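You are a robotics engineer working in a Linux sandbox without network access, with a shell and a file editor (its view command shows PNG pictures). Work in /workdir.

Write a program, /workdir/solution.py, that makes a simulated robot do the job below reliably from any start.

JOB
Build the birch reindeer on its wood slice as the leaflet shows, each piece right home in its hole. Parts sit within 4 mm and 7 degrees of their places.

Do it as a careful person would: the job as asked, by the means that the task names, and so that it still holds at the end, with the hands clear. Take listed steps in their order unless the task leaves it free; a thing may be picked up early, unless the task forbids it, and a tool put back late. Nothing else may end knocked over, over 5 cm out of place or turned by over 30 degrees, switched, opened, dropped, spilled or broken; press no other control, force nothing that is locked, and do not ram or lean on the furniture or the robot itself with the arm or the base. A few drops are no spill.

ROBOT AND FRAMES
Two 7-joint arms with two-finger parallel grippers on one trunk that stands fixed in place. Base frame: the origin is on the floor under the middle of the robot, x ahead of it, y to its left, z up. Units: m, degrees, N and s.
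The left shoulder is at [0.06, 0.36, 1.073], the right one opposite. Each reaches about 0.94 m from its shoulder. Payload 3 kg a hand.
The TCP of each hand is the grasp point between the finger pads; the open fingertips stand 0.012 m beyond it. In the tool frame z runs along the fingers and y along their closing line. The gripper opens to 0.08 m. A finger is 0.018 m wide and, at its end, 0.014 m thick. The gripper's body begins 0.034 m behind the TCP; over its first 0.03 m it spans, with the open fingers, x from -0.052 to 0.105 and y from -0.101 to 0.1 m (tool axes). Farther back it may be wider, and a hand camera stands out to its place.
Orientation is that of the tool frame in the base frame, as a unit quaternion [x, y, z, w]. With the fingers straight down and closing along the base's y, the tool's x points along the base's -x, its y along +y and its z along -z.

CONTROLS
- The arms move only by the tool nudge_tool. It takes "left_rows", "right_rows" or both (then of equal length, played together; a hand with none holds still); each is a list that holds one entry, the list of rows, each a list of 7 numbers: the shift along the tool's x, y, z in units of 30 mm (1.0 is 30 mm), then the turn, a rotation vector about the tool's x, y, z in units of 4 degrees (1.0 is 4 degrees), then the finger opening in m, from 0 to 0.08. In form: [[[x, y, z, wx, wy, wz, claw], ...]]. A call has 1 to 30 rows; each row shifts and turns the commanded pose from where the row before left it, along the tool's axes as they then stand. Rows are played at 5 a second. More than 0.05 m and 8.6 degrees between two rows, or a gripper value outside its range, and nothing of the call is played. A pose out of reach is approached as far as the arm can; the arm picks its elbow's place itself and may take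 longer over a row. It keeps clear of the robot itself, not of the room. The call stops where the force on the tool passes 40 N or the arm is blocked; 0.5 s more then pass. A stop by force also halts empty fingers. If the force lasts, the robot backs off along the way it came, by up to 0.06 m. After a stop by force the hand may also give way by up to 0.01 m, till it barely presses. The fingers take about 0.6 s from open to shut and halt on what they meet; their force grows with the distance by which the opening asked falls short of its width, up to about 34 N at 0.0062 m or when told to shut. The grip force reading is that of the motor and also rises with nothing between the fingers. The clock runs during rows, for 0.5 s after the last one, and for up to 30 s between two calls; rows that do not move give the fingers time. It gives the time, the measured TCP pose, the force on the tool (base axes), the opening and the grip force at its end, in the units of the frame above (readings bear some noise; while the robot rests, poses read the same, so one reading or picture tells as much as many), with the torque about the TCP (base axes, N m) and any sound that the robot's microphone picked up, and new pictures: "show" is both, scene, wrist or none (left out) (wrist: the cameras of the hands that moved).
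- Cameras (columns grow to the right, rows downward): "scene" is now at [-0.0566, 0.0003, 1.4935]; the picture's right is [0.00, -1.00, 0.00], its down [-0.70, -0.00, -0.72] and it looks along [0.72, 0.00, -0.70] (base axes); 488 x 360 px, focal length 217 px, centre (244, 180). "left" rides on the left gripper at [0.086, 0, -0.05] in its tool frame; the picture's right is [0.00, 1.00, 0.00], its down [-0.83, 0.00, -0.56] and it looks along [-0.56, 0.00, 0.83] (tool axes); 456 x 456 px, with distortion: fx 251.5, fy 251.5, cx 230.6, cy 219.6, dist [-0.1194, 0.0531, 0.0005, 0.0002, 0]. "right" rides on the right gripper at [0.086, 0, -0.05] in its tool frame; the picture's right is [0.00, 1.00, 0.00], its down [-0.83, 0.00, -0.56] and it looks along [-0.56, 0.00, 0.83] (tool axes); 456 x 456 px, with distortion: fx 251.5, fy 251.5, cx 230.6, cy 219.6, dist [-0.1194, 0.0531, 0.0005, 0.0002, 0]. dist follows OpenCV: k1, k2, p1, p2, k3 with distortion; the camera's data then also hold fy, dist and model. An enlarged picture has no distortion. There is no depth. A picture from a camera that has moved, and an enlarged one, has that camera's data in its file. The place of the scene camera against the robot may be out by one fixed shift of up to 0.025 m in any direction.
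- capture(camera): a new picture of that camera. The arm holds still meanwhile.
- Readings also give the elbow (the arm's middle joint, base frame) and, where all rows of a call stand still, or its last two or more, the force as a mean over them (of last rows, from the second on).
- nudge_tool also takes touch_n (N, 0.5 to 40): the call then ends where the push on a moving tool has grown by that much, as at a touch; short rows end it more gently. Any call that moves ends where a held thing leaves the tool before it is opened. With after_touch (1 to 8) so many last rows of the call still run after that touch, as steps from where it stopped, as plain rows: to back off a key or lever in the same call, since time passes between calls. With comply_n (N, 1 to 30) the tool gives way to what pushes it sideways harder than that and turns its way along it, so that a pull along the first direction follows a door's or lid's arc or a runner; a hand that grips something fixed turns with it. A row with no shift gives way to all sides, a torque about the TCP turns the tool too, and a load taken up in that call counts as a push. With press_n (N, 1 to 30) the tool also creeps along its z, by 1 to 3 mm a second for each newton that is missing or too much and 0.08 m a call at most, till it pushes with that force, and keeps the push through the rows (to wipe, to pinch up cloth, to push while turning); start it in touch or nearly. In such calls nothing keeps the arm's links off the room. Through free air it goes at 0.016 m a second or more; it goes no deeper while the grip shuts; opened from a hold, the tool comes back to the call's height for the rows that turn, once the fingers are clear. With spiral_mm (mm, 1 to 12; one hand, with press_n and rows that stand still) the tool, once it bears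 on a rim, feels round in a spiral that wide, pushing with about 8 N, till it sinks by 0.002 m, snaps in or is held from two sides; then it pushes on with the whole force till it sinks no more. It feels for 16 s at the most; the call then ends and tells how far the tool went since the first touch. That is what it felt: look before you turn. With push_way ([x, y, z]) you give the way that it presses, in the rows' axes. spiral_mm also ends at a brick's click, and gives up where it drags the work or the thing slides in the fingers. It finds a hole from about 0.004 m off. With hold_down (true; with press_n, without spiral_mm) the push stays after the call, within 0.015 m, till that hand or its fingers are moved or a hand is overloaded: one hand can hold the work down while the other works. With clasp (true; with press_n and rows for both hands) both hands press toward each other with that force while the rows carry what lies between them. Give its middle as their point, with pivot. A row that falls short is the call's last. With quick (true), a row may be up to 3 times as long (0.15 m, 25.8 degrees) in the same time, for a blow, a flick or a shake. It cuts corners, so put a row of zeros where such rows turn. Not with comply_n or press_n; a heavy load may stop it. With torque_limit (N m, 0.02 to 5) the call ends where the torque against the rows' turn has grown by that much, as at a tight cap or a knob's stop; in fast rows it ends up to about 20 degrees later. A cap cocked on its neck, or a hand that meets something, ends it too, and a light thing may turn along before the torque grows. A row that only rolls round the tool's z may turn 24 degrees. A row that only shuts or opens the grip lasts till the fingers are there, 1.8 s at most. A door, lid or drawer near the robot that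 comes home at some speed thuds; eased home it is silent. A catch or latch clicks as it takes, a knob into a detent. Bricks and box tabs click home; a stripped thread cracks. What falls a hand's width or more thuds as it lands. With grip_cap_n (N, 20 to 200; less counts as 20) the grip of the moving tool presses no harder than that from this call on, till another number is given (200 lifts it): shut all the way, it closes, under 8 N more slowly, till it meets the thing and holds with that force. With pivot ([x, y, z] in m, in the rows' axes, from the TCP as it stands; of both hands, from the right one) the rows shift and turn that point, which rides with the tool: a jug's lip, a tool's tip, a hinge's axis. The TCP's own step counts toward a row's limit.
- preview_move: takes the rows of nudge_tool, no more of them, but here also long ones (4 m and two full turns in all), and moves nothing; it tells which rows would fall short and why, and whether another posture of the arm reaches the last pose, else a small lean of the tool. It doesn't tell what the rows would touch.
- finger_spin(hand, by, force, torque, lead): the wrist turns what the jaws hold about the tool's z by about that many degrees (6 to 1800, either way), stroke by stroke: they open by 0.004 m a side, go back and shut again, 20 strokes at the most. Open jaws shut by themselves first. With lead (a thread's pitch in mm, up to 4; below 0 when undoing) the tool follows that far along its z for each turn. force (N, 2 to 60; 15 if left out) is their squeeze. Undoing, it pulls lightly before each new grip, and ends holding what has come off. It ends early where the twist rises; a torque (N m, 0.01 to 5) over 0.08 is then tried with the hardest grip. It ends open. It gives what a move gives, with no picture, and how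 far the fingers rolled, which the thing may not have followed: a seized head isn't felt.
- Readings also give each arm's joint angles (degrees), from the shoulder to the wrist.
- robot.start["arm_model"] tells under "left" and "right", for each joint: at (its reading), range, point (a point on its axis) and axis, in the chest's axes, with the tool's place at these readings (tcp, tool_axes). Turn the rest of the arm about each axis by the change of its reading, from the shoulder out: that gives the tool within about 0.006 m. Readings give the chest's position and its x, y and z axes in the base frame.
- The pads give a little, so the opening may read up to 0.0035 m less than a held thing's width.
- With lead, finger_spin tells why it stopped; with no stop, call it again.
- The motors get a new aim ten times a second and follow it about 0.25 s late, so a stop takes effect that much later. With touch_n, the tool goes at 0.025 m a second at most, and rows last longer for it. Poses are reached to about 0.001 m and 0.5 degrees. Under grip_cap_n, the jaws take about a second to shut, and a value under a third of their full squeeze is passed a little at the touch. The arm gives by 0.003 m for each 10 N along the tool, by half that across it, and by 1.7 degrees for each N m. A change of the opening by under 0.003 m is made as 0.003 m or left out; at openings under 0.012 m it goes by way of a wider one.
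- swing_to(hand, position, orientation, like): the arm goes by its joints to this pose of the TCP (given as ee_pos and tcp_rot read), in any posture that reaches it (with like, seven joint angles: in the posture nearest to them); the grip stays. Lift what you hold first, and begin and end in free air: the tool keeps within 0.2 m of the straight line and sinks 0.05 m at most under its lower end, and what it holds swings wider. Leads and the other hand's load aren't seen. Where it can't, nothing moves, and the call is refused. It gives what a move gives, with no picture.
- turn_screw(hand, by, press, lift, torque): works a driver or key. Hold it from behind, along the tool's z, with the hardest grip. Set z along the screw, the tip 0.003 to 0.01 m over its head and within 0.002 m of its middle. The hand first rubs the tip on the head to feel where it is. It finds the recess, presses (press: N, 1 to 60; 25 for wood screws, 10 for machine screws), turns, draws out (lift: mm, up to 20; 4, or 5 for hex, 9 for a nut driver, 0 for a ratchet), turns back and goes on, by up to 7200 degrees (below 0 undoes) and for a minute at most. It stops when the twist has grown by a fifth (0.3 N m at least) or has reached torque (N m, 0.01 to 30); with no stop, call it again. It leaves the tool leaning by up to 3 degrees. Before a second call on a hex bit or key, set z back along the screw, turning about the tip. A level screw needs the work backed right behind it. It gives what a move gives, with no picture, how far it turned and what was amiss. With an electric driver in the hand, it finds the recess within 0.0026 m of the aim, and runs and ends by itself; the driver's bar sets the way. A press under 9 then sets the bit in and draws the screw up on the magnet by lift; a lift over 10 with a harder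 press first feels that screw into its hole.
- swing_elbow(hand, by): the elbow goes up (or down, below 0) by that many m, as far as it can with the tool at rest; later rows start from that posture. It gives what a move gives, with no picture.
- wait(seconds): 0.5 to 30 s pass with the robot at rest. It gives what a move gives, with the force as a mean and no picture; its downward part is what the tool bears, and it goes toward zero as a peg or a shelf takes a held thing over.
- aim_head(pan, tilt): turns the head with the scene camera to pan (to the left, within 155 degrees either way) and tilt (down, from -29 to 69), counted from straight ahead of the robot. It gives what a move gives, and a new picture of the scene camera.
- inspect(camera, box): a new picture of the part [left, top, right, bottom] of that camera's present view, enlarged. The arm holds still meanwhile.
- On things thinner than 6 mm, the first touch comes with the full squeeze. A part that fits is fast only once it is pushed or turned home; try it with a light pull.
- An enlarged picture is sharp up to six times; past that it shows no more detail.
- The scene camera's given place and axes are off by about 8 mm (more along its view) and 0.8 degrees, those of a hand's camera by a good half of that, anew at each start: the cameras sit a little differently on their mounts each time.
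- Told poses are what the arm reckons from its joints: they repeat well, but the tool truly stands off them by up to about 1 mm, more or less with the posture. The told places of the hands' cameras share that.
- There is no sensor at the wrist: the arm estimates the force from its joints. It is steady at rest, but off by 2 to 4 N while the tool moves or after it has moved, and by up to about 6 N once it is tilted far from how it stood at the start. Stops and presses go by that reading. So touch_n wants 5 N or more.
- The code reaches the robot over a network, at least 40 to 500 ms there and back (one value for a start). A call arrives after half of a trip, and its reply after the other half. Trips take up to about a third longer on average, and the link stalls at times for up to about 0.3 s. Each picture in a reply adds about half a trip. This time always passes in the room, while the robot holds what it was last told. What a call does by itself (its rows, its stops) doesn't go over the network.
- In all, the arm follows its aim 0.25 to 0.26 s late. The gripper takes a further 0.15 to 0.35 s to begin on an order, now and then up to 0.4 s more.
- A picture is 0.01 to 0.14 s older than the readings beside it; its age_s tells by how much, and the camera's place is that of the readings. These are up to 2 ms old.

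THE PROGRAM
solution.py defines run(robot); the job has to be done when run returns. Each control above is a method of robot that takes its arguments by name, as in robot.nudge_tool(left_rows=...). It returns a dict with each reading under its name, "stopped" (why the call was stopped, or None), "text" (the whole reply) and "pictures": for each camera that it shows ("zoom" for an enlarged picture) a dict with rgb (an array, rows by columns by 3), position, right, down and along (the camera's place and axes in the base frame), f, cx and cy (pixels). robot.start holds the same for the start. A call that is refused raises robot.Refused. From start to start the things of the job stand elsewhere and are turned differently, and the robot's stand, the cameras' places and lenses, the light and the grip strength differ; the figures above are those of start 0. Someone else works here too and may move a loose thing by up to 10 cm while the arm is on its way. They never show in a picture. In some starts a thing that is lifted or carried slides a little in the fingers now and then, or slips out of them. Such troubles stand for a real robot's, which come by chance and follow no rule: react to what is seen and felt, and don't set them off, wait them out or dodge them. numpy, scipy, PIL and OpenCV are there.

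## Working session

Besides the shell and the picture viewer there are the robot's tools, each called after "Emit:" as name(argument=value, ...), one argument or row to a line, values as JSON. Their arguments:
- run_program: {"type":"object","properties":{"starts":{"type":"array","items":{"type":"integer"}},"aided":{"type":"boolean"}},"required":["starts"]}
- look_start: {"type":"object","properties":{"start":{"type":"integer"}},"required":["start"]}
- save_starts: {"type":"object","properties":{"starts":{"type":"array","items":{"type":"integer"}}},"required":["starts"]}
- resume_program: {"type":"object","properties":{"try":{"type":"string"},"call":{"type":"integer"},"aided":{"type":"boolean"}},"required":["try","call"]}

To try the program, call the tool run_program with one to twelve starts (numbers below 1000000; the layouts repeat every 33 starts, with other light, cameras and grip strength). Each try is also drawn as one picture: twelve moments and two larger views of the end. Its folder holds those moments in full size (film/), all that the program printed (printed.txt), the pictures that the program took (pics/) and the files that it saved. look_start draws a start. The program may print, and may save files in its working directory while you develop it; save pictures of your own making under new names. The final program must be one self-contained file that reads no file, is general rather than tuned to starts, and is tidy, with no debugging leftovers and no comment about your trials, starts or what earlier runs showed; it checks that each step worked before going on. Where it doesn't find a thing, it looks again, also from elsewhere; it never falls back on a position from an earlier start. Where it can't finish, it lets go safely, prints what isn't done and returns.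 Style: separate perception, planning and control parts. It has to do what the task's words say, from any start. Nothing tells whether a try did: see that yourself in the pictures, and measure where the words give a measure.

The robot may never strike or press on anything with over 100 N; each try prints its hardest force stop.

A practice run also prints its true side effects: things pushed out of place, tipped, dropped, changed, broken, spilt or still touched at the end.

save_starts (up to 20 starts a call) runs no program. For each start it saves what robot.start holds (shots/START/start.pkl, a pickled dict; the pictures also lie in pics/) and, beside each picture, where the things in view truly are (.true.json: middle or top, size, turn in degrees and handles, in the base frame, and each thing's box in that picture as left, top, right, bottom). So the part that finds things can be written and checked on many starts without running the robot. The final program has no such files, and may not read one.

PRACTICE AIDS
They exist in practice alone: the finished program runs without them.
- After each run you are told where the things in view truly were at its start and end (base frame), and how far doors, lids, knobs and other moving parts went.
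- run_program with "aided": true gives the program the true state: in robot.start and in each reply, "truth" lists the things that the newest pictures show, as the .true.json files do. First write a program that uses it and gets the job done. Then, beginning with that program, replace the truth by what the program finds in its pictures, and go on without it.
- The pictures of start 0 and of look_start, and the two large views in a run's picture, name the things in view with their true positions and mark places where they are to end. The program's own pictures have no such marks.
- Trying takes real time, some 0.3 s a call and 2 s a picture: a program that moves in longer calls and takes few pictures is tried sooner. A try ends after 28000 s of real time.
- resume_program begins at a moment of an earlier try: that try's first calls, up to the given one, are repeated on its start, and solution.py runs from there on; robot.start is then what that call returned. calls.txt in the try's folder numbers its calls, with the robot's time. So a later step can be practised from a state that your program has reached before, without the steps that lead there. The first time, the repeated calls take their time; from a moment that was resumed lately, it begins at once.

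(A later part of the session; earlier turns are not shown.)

```bash
cd /workdir && cat src/00_head.py src/10_geometry.py src/20_models.py
```

```text
"""Builds the birch reindeer on its wood slice, in the leaflet's order.

Parts: geometry, part models, perception, planning, control, and the job itself.
Lengths are in m, angles in degrees, poses are 4x4 matrices in the robot's base frame.
"""
import collections
import contextlib
import copy
import functools
import itertools
from dataclasses import dataclass, field, replace

import cv2
import numpy as np
from scipy import ndimage
from scipy.optimize import least_squares
from scipy.spatial import cKDTree
from scipy.spatial.transform import Rotation

MM = 0.001
X, Y, Z = np.eye(3)
WORKSPACE = ((0.46, 1.02), (-0.52, 0.64))   # the stretch of x and y that the hands can work on
TABLE_GUESS = 0.74                          # the table's height, till it is measured
TALLEST = 0.275                             # the leaflets' height
LEAFLET_LEAN = 27                           # how far from upright they stand, at the least


class Trouble(Exception):
    """A step did not work out; the message says what was seen or felt."""


class NoRoute(Trouble):
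    """A hand has no free way to a goal."""


class Refusal(NoRoute):
    """The robot would not make a move."""


# ======================================================================================
# Geometry
# ======================================================================================

def unit(v):
    v = np.asarray(v, float)
    return v / np.maximum(np.linalg.norm(v, axis=-1, keepdims=True), 1e-12)


def frame(rotation=None, position=(0, 0, 0)):
    pose = np.eye(4)
    if rotation is not None:
        pose[:3, :3] = rotation
    pose[:3, 3] = position
    return pose


def shift(x=0.0, y=0.0, z=0.0):
    return frame(None, (x, y, z))


def turn(axis, degrees):
    return frame(Rotation.from_rotvec(unit(axis) * np.radians(degrees)).as_matrix())


def inverse(pose):
    return np.linalg.inv(pose)


def apply(pose, points):
    return np.asarray(points) @ pose[:3, :3].T + pose[:3, 3]


def moved(pose, offset):
    """The pose shifted by an offset in base axes."""
    return shift(*offset) @ pose


def twisted(pose, step):
    """The pose after a small shift and rotation vector (radians), both in its own axes."""
    return pose @ frame(Rotation.from_rotvec(step[3:]).as_matrix(), step[:3])


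def nudged(pose, steps, axes=np.eye(3)):
    """The pose after each of many small shifts and turns about its origin, given in other axes."""
    poses = np.tile(pose, (len(steps), 1, 1))
    poses[:, :3, :3] = Rotation.from_rotvec(steps[:, 3:] @ axes.T).as_matrix() @ pose[:3, :3]
    poses[:, :3, 3] += steps[:, :3] @ axes.T
    return poses


def difference(a, b):
    """The step for which twisted(a, step) is b."""
    rel = inverse(a) @ b
    return np.r_[rel[:3, 3], Rotation.from_matrix(rel[:3, :3]).as_rotvec()]


def gap(a, b):
    """Distance and angle between two poses."""
    step = difference(a, b)
    return np.linalg.norm(step[:3]), np.degrees(np.linalg.norm(step[3:]))


def line(a, b, stride, turning=7.0):
    """Poses on the straight way from a to b, at most a stride and so many degrees apart."""
    (distance, angle), step = gap(a, b), difference(a, b)
    count = int(max(distance / stride, angle / turning)) + 1
    return [twisted(a, step * (k + 1) / count) for k in range(count)]


def angle_between(u, v):
    return np.degrees(np.arccos(np.clip(unit(u) @ unit(v), -1, 1)))


def heading(direction):
    return np.degrees(np.arctan2(direction[1], direction[0]))


def wrap(degrees):
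    return (degrees + 180) % 360 - 180


def ramp(values, low, high):
    return np.clip((values - low) / (high - low), 0, 1)


def spread(points, count):
    """An even selection of so many points."""
    return points[np.linspace(0, len(points) - 1, min(count, len(points))).astype(int)]


def swing(u, v):
    """The smallest rotation that takes direction u to direction v."""
    axis = np.cross(u, v)
    return turn(axis, angle_between(u, v)) if np.linalg.norm(axis) > 1e-9 else np.eye(4)


@dataclass
class Solid:
    """A box, optionally cut round: about one axis (a cylinder) or about its origin (a ball)."""
    low: np.ndarray
    high: np.ndarray
    pose: np.ndarray = field(default_factory=lambda: np.eye(4))
    round_axes: np.ndarray = None
    radius: float = 0.0

    def at(self, pose):
        return Solid(self.low, self.high, pose @ self.pose, self.round_axes, self.radius)

    def grown(self, margin):
        return Solid(self.low - margin, self.high + margin, self.pose, self.round_axes, self.radius + margin)

    def local(self, points):
        return (points - self.pose[:3, 3]) @ self.pose[:3, :3]

    def distance(self, points):
        """Signed distance of points from the surface, never overrated."""
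        p = self.local(points)
        out = np.maximum(self.low - p, p - self.high)
        if self.round_axes is not None:
            radial = np.linalg.norm(p * self.round_axes, axis=-1, keepdims=True) - self.radius
            flat = np.where(self.round_axes > 0, out, -1.0).max(-1, keepdims=True)
            along = np.where(self.round_axes > 0, -1.0, out).max(-1, keepdims=True)
            out = np.concatenate([np.maximum(radial, flat), along], -1)
        return np.linalg.norm(np.maximum(out, 0), axis=-1) + np.minimum(out.max(-1), 0)

    def span(self, origin, directions):
        """How far along rays from one origin they enter and leave; enter > leave for a miss."""
        o, d = self.local(origin), directions @ self.pose[:3, :3]
        d = np.where(np.abs(d) < 1e-9, 1e-9, d)
        a, b = (self.low - o) / d, (self.high - o) / d
        enter, leave = np.minimum(a, b).max(-1), np.maximum(a, b).min(-1)
        if self.round_axes is not None:
            o, d = o * self.round_axes, d * self.round_axes
            square = (d * d).sum(-1)
            middle = -(d @ o) / square
            half = middle ** 2 - (o @ o - self.radius ** 2) / square
            root = np.sqrt(np.maximum(half, 0))
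            enter = np.where(half > 0, np.maximum(enter, middle - root), np.inf)
            leave = np.minimum(leave, middle + root)
        return enter, leave

    def surface(self, spacing):
        """Points spread over the surface."""
        counts = np.ceil((self.high - self.low) / spacing).astype(int) + 1
        ticks = [np.linspace(a, b, n) for a, b, n in zip(self.low, self.high, counts)]
        p = np.stack(np.meshgrid(*ticks, indexing="ij"), -1).reshape(-1, 3)
        p = p[(np.isclose(p, self.low) | np.isclose(p, self.high)).any(1)]
        if self.round_axes is not None:
            radial = np.linalg.norm(p * self.round_axes, axis=1, keepdims=True)
            p = p * np.where(self.round_axes > 0, np.minimum(1, self.radius / (radial + 1e-9)), 1)
        return apply(self.pose, p)


def box(low, high):
    return Solid(np.array(low) * MM, np.array(high) * MM)


def rod(radius, bottom, top):
    """An upright cylinder; sizes in mm, as for box, log and ball."""
    return Solid(np.array([-radius, -radius, bottom]) * MM, np.array([radius, radius, top]) * MM,
                 round_axes=X + Y, radius=radius * MM)


def log(radius, length, flat):
    """A cylinder along x, cut flat so far under its axis."""
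    return Solid(np.array([-length / 2, -radius, -flat]) * MM, np.array([length / 2, radius, radius]) * MM,
                 round_axes=Y + Z, radius=radius * MM)


def ball(radius):
    return Solid(-np.ones(3) * radius * MM, np.ones(3) * radius * MM, round_axes=np.ones(3), radius=radius * MM)


def hidden(eye, points, solids, slack=0.6 * MM):
    """Which points one of the solids hides from the eye."""
    reach = np.linalg.norm(points - eye, axis=-1)
    directions = (points - eye) / reach[..., None]
    covered = np.zeros(reach.shape, bool)
    for solid in solids:
        enter, leave = solid.span(eye, directions)
        covered |= np.minimum(leave, reach) - np.maximum(enter, 0) > slack
    return covered


class Hull:
    """Solids that move together, for telling how clear they are of other things."""

    def __init__(self, solids, spacing):
        self.solids = solids
        self.points = np.concatenate([s.surface(spacing) for s in solids])
        self.low, self.high = self.points.min(0), self.points.max(0)

    def clearance(self, points, enough):
        for axis in (2, 0, 1):
            points = points[(points[:, axis] > self.low[axis] - enough) & (points[:, axis] < self.high[axis] + enough)]
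        return min([enough] + [s.distance(points).min() for s in self.solids if len(points)])


# ======================================================================================
# Models of the kit and of the gripper (sizes in mm)
#
# A part's z points out of the hole that it sits in, and a log's x the way the reindeer faces.
# An edge is an array of samples: a point, the tangent there, and the way to its dark side, if any.
# ======================================================================================

PALE, RED, DARK, NOT_TABLE = range(4)
DOWN = frame(np.diag([-1.0, 1.0, -1.0]))
SPINS = [turn(Z, a) for a in range(0, 360, 15)]
FULLY_OPEN = 0.08
FINGER_CORNERS = np.array([(9, 9.6), (6.6, 12.4)]) * MM        # x and z of the fingertip's outline
SKIM, CLOSE_SKIM = 2.3 * MM, 1.0 * MM                         # how far over the table it takes a low thing, and a flat one
PUSH_GAP = 5 * MM                                             # how far behind a thing the fingers come down to push it
LONGEST_LEVER = 42                                            # held farther from its middle, a log droops in the fingers
LEG_HOLES = [(42, 11), (42, -11), (-42, 11), (-42, -11)]


def at_mm(x=0.0, y=0.0, z=0.0):
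    return shift(x * MM, y * MM, z * MM)


def circle(centre, radius, axis=Z, count=36, dark=False):
    u = unit(np.cross(axis, Y if abs(axis[1]) < 0.9 else X))
    t = np.linspace(0, 2 * np.pi, count, endpoint=False)[:, None]
    out = np.cos(t) * u + np.sin(t) * np.cross(axis, u)
    return np.stack([(np.array(centre) + radius * out) * MM, np.cross(axis, out), -out * dark], 1)


def segment(a, b, count, dark=(0, 0, 0)):
    a, b = np.array(a, float), np.array(b, float)
    points = a + (np.arange(count)[:, None] + 0.7) / (count + 0.4) * (b - a)
    return np.stack([points * MM, np.tile(unit(b - a), (count, 1)), np.tile(dark, (count, 1))], 1)


def slot(x, y, length, width):
    middle = np.array([x, y, 0])
    corners = [middle + (i * width / 2, j * length / 2, 0) for i, j in ((1, 1), (-1, 1), (-1, -1), (1, -1))]
    return np.concatenate([segment(a, b, 5, unit(middle - (a + b) / 2))
                           for a, b in zip(corners, corners[1:] + corners[:1])])


def draped(edge, radius):
    """An edge drawn in plan, laid onto the top of a log of this radius."""
    y = edge[:, 0, 1]
    z = np.sqrt((radius * MM) ** 2 - y ** 2)
    edge[:, 0, 2] = z
    edge[:, 1:, 2] = -edge[:, 1:, 1] * (y / z)[:, None]
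    return edge


def placed_edge(pose, edge):
    edge = edge @ pose[:3, :3].T
    edge[:, 0] += pose[:3, 3]
    return edge


def log_edges(radius, length, flat):
    half = np.sqrt(radius ** 2 - flat ** 2)
    edges = []
    for s in (1, -1):
        end = circle((s * length / 2, 0, 0), radius, X, 48)
        edges += [end[end[:, 0, 2] > -flat * MM],
                  segment((s * length / 2, -half, -flat), (s * length / 2, half, -flat), 12),
                  segment((-length / 2, s * half, -flat), (length / 2, s * half, -flat), 16)]
    return edges


def box_edges(solid, spacing=2.0):
    corners = np.array(list(itertools.product(*zip(solid.low, solid.high))))
    return [segment(apply(solid.pose, a) / MM, apply(solid.pose, b) / MM, int(np.linalg.norm(b - a) / MM / spacing) + 1)
            for a, b in itertools.combinations(corners, 2) if np.count_nonzero(a != b) == 1]


def silhouette(solid, eye):
    """The edge along which the eye's rays graze a round solid."""
    across, r = solid.local(eye) / MM * solid.round_axes, solid.radius / MM
    distance = max(np.linalg.norm(across), r * 1.01)
    centre, breadth = unit(across) * r * r / distance, r * np.sqrt(1 - (r / distance) ** 2)
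    if solid.round_axes.all():
        return placed_edge(solid.pose, circle(centre, breadth, unit(across), 48))
    axis = 1 - solid.round_axes
    side = breadth * np.cross(axis, unit(across))
    a, b = axis * solid.low / MM + centre, axis * solid.high / MM + centre
    count = int(np.clip(np.linalg.norm(b - a) / 1.2, 12, 36))
    edge = np.concatenate([segment(a + s * side, b + s * side, count) for s in (1, -1)])
    return placed_edge(solid.pose, edge[(edge[:, 0] >= solid.low - 1e-6).all(1)])


@dataclass(eq=False)
class Grip:
    """Where the tool stands in a part's frame, how wide the part is there, and how much it is disliked."""
    pose: np.ndarray
    width: float
    cost: float = 0.0
    rough: bool = False     # the part may turn as the fingers shut, and then be thinner

    @property
    def opening(self):
        """How far the fingers open to come and to go."""
        return min(self.width + 12 * MM, FULLY_OPEN)


def grips_at(points, width, tilts, ways=(0,), heading=0):
    """Grips at points (x, z, cost) that close along y and are tilted about that line."""
    return [Grip(turn(Z, heading) @ at_mm(x, 0, z) @ turn(Y, sign * tilt) @ turn(Z, way) @ DOWN, width * MM, cost + 0.012 * tilt)
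            for x, z, cost in points for tilt in tilts for sign in ((1, -1) if tilt % 180 else (1,)) for way in ways]


def skimming(height, lean, skim):
    """The tool over a point that is so high above the table, leaning towards x, its fingertips no lower than the skim."""
    sine, cosine = abs(np.sin(np.radians(lean))), np.cos(np.radians(lean))
    back = ((FINGER_CORNERS @ (sine, cosine)).max() + skim - height) / cosine
    return turn(Y, lean) @ shift(z=max(0.0, back)) @ DOWN


def grips_lying(rest, z, width, leans, skim=SKIM):
    """Grips at a point on the axis of a part that has fallen into a rest along x."""
    point = apply(rest, z * MM * Z)
    return [Grip(inverse(rest) @ shift(*point) @ skimming(point[2], lean, skim) @ turn(Z, way), width * MM, 2.5)
            for lean in leans for way in (0, 180)]


@dataclass(eq=False)
class Kind:
    """All that is known beforehand about one kind of thing."""
    name: str
    colour: int
    solids: list
    rests: list                                       # poses on a table at z = 0, the usual one first
    edges: list = field(default_factory=list)
    rounded: list = field(default_factory=list)       # solids whose silhouette shows
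    spots: list = field(default_factory=list)         # dark marks
    spins: bool = False                               # it is the same all round its z
    twins: list = field(default_factory=list)         # other turns that leave it the same
    grips: list = field(default_factory=list)
    entry: float = 0.0                                # how far it travels from its hole's mouth to home
    hole_x: float = 0.0                               # where along x it is plugged together
    count: int = 1
    propped: bool = False                             # in its usual rest it is in a block, or balanced on its tip

    def __post_init__(self):
        self.firm_rests = self.rests[self.propped:]
        self.points = np.concatenate([s.surface(4 * MM) for s in self.solids])
        self.tip = np.array([self.hole_x, 0, self.points[:, 2].min()])
        self.size = np.linalg.norm(self.points, axis=1).max()
        self.symmetries = np.array([twin @ spin for twin in [np.eye(4)] + self.twins
                                    for spin in (SPINS if self.spins else SPINS[:1])])

    def distance(self, points):
        return np.min([s.distance(points) for s in self.solids], 0)

    def apart(self, a, b):
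        """How far the shape at one pose lies from the shape at another, at the most."""
        marks = np.array([self.points[:, 2].min() * Z, self.points[:, 2].max() * Z]) if self.spins else self.points[::7]
        return np.linalg.norm(apply(a, marks) - apply(b, marks), axis=1).max()

    def tidied(self, pose):
        """The same placing with its y level, for a kind that is the same all round."""
        return pose @ turn(Z, heading(pose[2, :2])) if self.spins and abs(pose[2, 2]) < 0.99 else pose

    def aligned(self, pose, other):
        """The same placing, turned as much like another as this kind's symmetry allows."""
        if not self.spins:
            return pose
        axis = pose[:3, 2] * (-1 if self.twins and pose[:3, 2] @ other[:3, 2] < 0 else 1)
        return frame((swing(other[:3, 2], axis) @ other)[:3, :3], pose[:3, 3])

    def at_rest(self, pose, table):
        """The rest on the table that is next to a pose; None if there is none near it."""
        for rest, twin in itertools.product(self.rests, self.symmetries[::len(SPINS) // 2 if self.spins else 1]):
            change = pose @ twin @ inverse(rest)
            if angle_between(change[:3, 2], Z) < 12 and abs(pose[2, 3] - table - rest[2, 3]) < 4 * MM:
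                return shift(*pose[:2, 3], table) @ turn(Z, heading(change[:3, 0])) @ rest
        return None

    def outline(self, pose, eye):
        """The edges that can be seen from the eye, in the part's own frame."""
        eye = apply(inverse(pose), eye)
        edge = np.concatenate(self.edges + [silhouette(s, eye) for s in self.rounded])
        return edge[(self.distance(edge[:, 0]) > -0.25 * MM) & ~hidden(eye, edge[:, 0], self.solids)]


def peg_kind(name, radius, length, standing, entry, count):
    half = length / 2
    shank, lying = rod(radius, 2 - half, half - 2), at_mm(z=radius) @ turn(Y, 90)
    return Kind(name, PALE, [shank, rod(radius - 2, -half, half)], [at_mm(z=standing + half), lying],
                [circle((0, 0, s * z), r, count=24) for s in (1, -1) for z, r in ((half, radius - 2), (half - 2, radius))],
                [shank], spins=True, twins=[turn(Y, 180)], entry=entry * MM, count=count, propped=standing > 0,
                grips=grips_at([(0, half - 11, 0), (0, half - 5, 0.3)], 2 * radius, range(0, 91, 15))
                + grips_lying(lying, half - 13, 2 * radius, (0, 15, 30, 45))
                + grips_lying(lying, 0, 2 * radius, (-20, 0, 20)))


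def log_kind(name, radius, length, flat, features, spots, entry, hole_x=0, knobs=()):
    trunk, half = log(radius, length, flat), length / 2
    farthest = min(half - 12, LONGEST_LEVER)
    places = [(f * farthest, 5, 1.5 * f * f) for f in np.linspace(-1, 1, 7)]
    grips = grips_at(places, 2 * radius, (0, 10, 20, 30, 45, 60), (0, 180))
    grips += [Grip(turn(X, roll) @ grip.pose, grip.width, grip.cost + 1.5) for roll in (12, -12)
              for grip in grips_at([(x, 8, cost) for x, _, cost in places], 2 * radius, (0, 15, 35), (0, 180))]
    grips += grips_at([(s * farthest, 0, 2) for s in (1, -1)], 2 * radius, (90, 120, 150, 180), (0, 180))
    if length * MM < FULLY_OPEN:
        grips += grips_at([(0, 6, 1.2)], length, (0, 15, 30, 45, 90, 135, 180), (0, 180), heading=90)
    return Kind(name, PALE, [trunk, *knobs],
                [at_mm(z=flat), at_mm(z=radius) @ turn(X, 180), at_mm(z=half) @ turn(Y, 90), at_mm(z=half) @ turn(Y, -90)],
                log_edges(radius, length, flat) + features, [trunk, *knobs], spots,
                grips=grips, entry=entry * MM, hole_x=hole_x * MM)


def pin_kind(name, colour, radius, length):
    head, shank = ball(radius), rod(2.5, 2 - length, 0)
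    lying = at_mm(z=radius) @ turn(Y, np.degrees(np.arccos((radius - 2.4) / (length - 2))))
    return Kind(name, colour, [head, shank, rod(1.3, -length, 0)], [at_mm(z=length), lying],
                [circle((0, 0, -length), 1.25, count=12), circle((0, 0, 2 - length), 2.5, count=12)], [head, shank],
                spins=True, entry=(length - radius) * MM, propped=True,
                grips=grips_at([(0, 6, 0)], 2 * radius, range(0, 91, 10))
                + grips_lying(lying, 3, 2 * radius, (-40, -20, 0, 15, 30, 45)))


def antler_kind():
    def bar(a, b, width):
        along = np.array([b[0] - a[0], 0, b[1] - a[1]])
        return box((-width / 2, -2, 0), (width / 2, 2, np.linalg.norm(along))).at(at_mm(a[0], 0, a[1]) @ swing(Z, along))

    solids = [box((-4, -2, -14), (4, 2, 0)), box((-2.7, -0.9, -16), (2.7, 0.9, -13)), bar((0, 0), (22.2, 54.6), 6.9),
              bar((7.5, 16.3), (33.3, 23.8), 5.5), bar((14.5, 34.2), (37.7, 41.9), 5.5), bar((8.3, 24), (1.8, 49.1), 5.5)]
    grips = grips_at([(10, 28, 0), (13, 37, 0.3), (19, 47, 0.8), (3, 42, 1.0), (29, 39, 1.2), (25, 21, 1.2)],
                     4, (0, 15, 30, 45, 60, 90), (0, 180))
    grips += grips_at([(0, -7, 0.5)], 4, (90, 120, 150, 180), (0, 180))
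    lying = [at_mm(z=2) @ turn(Y, 90) @ turn(Z, side) for side in (90, -90)]
    grips += [grip for rest in lying for grip in grips_lying(rest, -8, 8, (-25, 0), CLOSE_SKIM)]
    return Kind("antler", DARK, solids, [at_mm(z=20.5), *lying], [edge for s in solids for edge in box_edges(s)],
                grips=grips, entry=14.5 * MM, count=2, propped=True)


SLICE = Kind("slice", NOT_TABLE, [rod(78, -24, 0)], [at_mm(z=24)],
             [circle((0, 0, 0), 78, count=60)] + [circle((x, y, 0), 6.2, count=24, dark=True) for x, y in LEG_HOLES],
             spots=[(x, y, 0) for x, y in LEG_HOLES])
LEG = peg_kind("leg", 6, 85, standing=6, entry=14, count=4)
NECK = peg_kind("neck", 8, 60, standing=0, entry=18, count=1)
BODY = log_kind("body", 26, 135, 17,
                [draped(circle((44, 0, 0), 8.15, dark=True), 26), draped(circle((-54, 0, 0), 2.65, count=20, dark=True), 26)]
                + [circle((x, y, -17), 6.2, count=12, dark=True) for x, y in LEG_HOLES],
                [(44, 0, 26), (-54, 0, 26)], entry=12)
HEAD = log_kind("head", 20, 72, 14,
                [draped(slot(-14, y, 8.4, 4.4), 20) for y in (7.5, -7.5)]
                + [circle((36, 0, 0), 2.65, X, 20, dark=True), circle((-14, 0, -14), 8.15, dark=True)],
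                [(-14, 6, 19), (-14, -6, 19), (12, 14, 15), (12, -14, 15), (-14, 0, -14)], entry=14, hole_x=-14,
                knobs=[ball(3).at(at_mm(12, y, 13.4)) for y in (13.4, -13.4)])
COLLAR = Kind("collar", RED, [rod(14.8, -6.8, 6.8)], [at_mm(z=7), at_mm(z=15) @ turn(Y, 90)],
              [circle((0, 0, z), r) for z in (6.8, -6.8) for r in (14.75, 9.2)], [rod(14.9, -6.5, 6.5)],
              spins=True, twins=[turn(Y, 180)], entry=42 * MM,
              grips=grips_at([(0, 10.5, 0)], 30, (0, 15, 30, 45)) + grips_at([(0, 0, 1)], 30, (45, 90)))
TAIL = pin_kind("tail", PALE, 11, 29.5)
NOSE = pin_kind("nose", RED, 10, 26.5)
ANTLER = antler_kind()
LEG_BLOCK = Kind("leg block", NOT_TABLE, [box((-75, -47.5, -20), (75, 47.5, 0))], [at_mm(z=20)])
ANTLER_BLOCK = Kind("antler block", NOT_TABLE, [box((-25, -88, -20), (25, 88, 0))], [at_mm(z=20)])
LOGS, PINS = (BODY, HEAD), (TAIL, NOSE)
KINDS = [SLICE, LEG_BLOCK, ANTLER_BLOCK, BODY, HEAD, LEG, NECK, TAIL, COLLAR, NOSE, ANTLER]


@dataclass(eq=False)
class Thing:
    kind: Kind
    pose: np.ndarray

    @property
    def position(self):
        return self.pose[:3, 3]

    @property
    def solids(self):
        return [s.at(self.pose) for s in self.kind.solids]

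    @property
    def points(self):
        return apply(self.pose, self.kind.points)

    @property
    def tip(self):
        return apply(self.pose, self.kind.tip)

    @property
    def mouth(self):
        """For a part in its seat: where its tip was as it began to enter."""
        return self.tip + self.kind.entry * self.pose[:3, 2]

    def at(self, pose):
        return Thing(self.kind, pose @ self.pose)


def centred(load, grip):
    """A part in the tool frame, after the fingers have drawn it to their middle."""
    pinched = apply(load.pose, grip.pose[:3, 3] * ((0, 0, 1) if load.kind.spins else 1))
    return load.at(shift(y=-pinched[1]))


def joined(things):
    """Things that are plugged together as one thing, in the first one's frame."""
    parts = [t.at(inverse(things[0].pose)) for t in things]
    edges = []
    for part in parts:
        edge = placed_edge(part.pose, np.concatenate(part.kind.edges))
        room = np.min([s.distance(edge[:, 0]) for p in parts if p is not part for s in p.solids] + [np.ones(len(edge))], 0)
        edges.append(edge[room > 0.6 * MM])
    return Thing(Kind(things[0].kind.name, PALE, [s for p in parts for s in p.solids], [], edges,
                      [s.at(p.pose) for p in parts for s in p.kind.rounded]), things[0].pose)


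@dataclass(eq=False)
class Seat:
    """Where a part belongs in its parent's frame, and which of the built parts show where that is."""
    kind: Kind
    parent: Kind
    pose: np.ndarray
    guides: tuple
    snug: bool = False      # a small plug, with little more than a millimetre of lead-in
    sag: np.ndarray = field(default_factory=lambda: np.eye(4))      # how it settles in the joints' play


SEATS = [*[Seat(LEG, SLICE, at_mm(x, y, 28.5), (SLICE, LEG)) for x, y in LEG_HOLES],
         Seat(BODY, SLICE, at_mm(z=76), (SLICE, LEG)),
         Seat(NECK, BODY, at_mm(44, 0, 38), (BODY,)),
         Seat(TAIL, BODY, at_mm(-54, 0, 37.5), (BODY, NECK), True),
         Seat(COLLAR, BODY, at_mm(44, 0, 33), (BODY, NECK)),
         Seat(HEAD, BODY, at_mm(58, 0, 68), (BODY, NECK), sag=at_mm(5, 0, -2) @ turn(Y, 10)),
         *[Seat(ANTLER, HEAD, at_mm(-14, 7.5 * side, 20) @ turn(Z, 90 * side), (HEAD,), True) for side in (1, -1)],
         Seat(NOSE, HEAD, at_mm(46) @ turn(Y, 90), (HEAD,), True)]


PALM = [box((-20, -101, -60), (20, 101, -34)), box((-31, -101, -115), (31, 101, -58)),
        box((-52, -35, -90), (-28, 35, -45)), rod(48, -200, -100), box((-40, -40, -165), (88, 40, -115))]
CAMERA_HOUSING = [box((73, -14, -85), (108, 14, -49)), box((20, -14, -100), (90, 14, -62))]
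CAMERA_MOUNT = frame(np.array([[0, -0.8271, -0.5621], [1, 0, 0], [0, -0.5621, 0.8271]]), (0.086, 0, -0.05))


def finger_solids(opening):
    """The fingers in the tool frame; the pad's far corners are cut off."""
    w = opening / MM / 2
    finger = [*[box((-x, w, -10), (x, w + 14, z)) for x, z in FINGER_CORNERS / MM],
              box((-10.5, w + 4, -36), (10.5, w + 27, -20)), box((-10, w + 3, -20), (10, w + 20, -9))]
    return finger + [s.at(turn(Z, 180)) for s in finger]


@functools.cache
def gripper_hulls(opening):
    return [Hull(finger_solids(opening), 5 * MM), Hull(PALM, 12 * MM), Hull(CAMERA_HOUSING, 12 * MM)]


def room_around(hulls, points, enough):
    return min(hull.clearance(points, enough) for hull in hulls)


def fits(kind, grip):
    """Whether the gripper can come to a grip and shut on it without touching the part elsewhere."""
    points = apply(inverse(grip.pose), kind.points)
    coming = np.concatenate([points + back * MM * Z for back in (0, 15, 30, 45)])
    return (room_around(gripper_hulls(grip.width + 4 * MM), points, 5 * MM) > 1.5 * MM
            and room_around(gripper_hulls(grip.opening), coming, 5 * MM) > 3 * MM)


@functools.cache
def usable_grips(kind):
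    return [grip for grip in kind.grips if fits(kind, grip)]


def rough_grips(part):
    """Grips from above at all headings, that do no more than get hold of a part as it lies."""
    points, grips = part.points, []
    middle = part.position if part.kind.spins else points.mean(0)
    height, skim = middle[2] - points[:, 2].min(), CLOSE_SKIM if part.kind is ANTLER else SKIM
    for towards, lean in itertools.product(range(0, 360, 15), (-48, -35, -18, 0, 18, 35, 48)):
        tool = shift(*middle) @ turn(Z, towards) @ skimming(height, lean, skim)
        x, y, _ = apply(inverse(tool), points).T
        between = y[np.abs(x) < 13 * MM]
        width = round(np.ptp(between), 3)
        pose = inverse(part.pose) @ tool @ shift(y=between.min() + width / 2)
        grips.append(Grip(pose, width, width / (25 * MM) + abs(lean) / 40, rough=True))
    return [grip for grip in grips if grip.width < FULLY_OPEN - 10 * MM and fits(part.kind, grip)]


def pushing_grips(part, way):
    """Ways to set nearly shut fingers just behind a part, so as to push it in a level direction."""
    rear, grips = part.position + ((part.points - part.position) @ way).min() * way, []
    for aside, back, spin in itertools.product((0, 20, -20, 35, -35), (0, 25), range(0, 360, 90)):
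        tool = (shift(*rear) @ turn(Z, heading(way)) @ at_mm(-(26 if spin % 180 else 10.5), 0, 12) @ shift(-PUSH_GAP)
                @ turn(X, aside) @ turn(Y, -back) @ turn(Z, spin) @ DOWN)
        grips.append(Grip(inverse(part.pose) @ tool, 0.0, rough=True))
    return [grip for grip in grips if fits(part.kind, grip)]


@functools.cache
def passing_costs(kind):
    """For each two grips on a part: how tight it is for one hand to give by one and the other to take by the other."""
    grips = usable_grips(kind)
    shapes = [apply(g.pose, np.concatenate([hull.points for hull in gripper_hulls(g.opening)])) for g in grips]
    room = np.zeros((len(grips), len(grips)))
    for (i, a), (j, b) in itertools.combinations(enumerate(grips), 2):
        if angle_between(a.pose[:3, 2], b.pose[:3, 2]) > 85 and gap(a.pose, b.pose)[0] > 22 * MM:
            room[i, j] = room[j, i] = room_around(gripper_hulls(a.opening), apply(inverse(a.pose), shapes[j]), 20 * MM)
    return np.where(room > 5 * MM, 2 * (1 - room / (20 * MM)) ** 2, np.inf)
```

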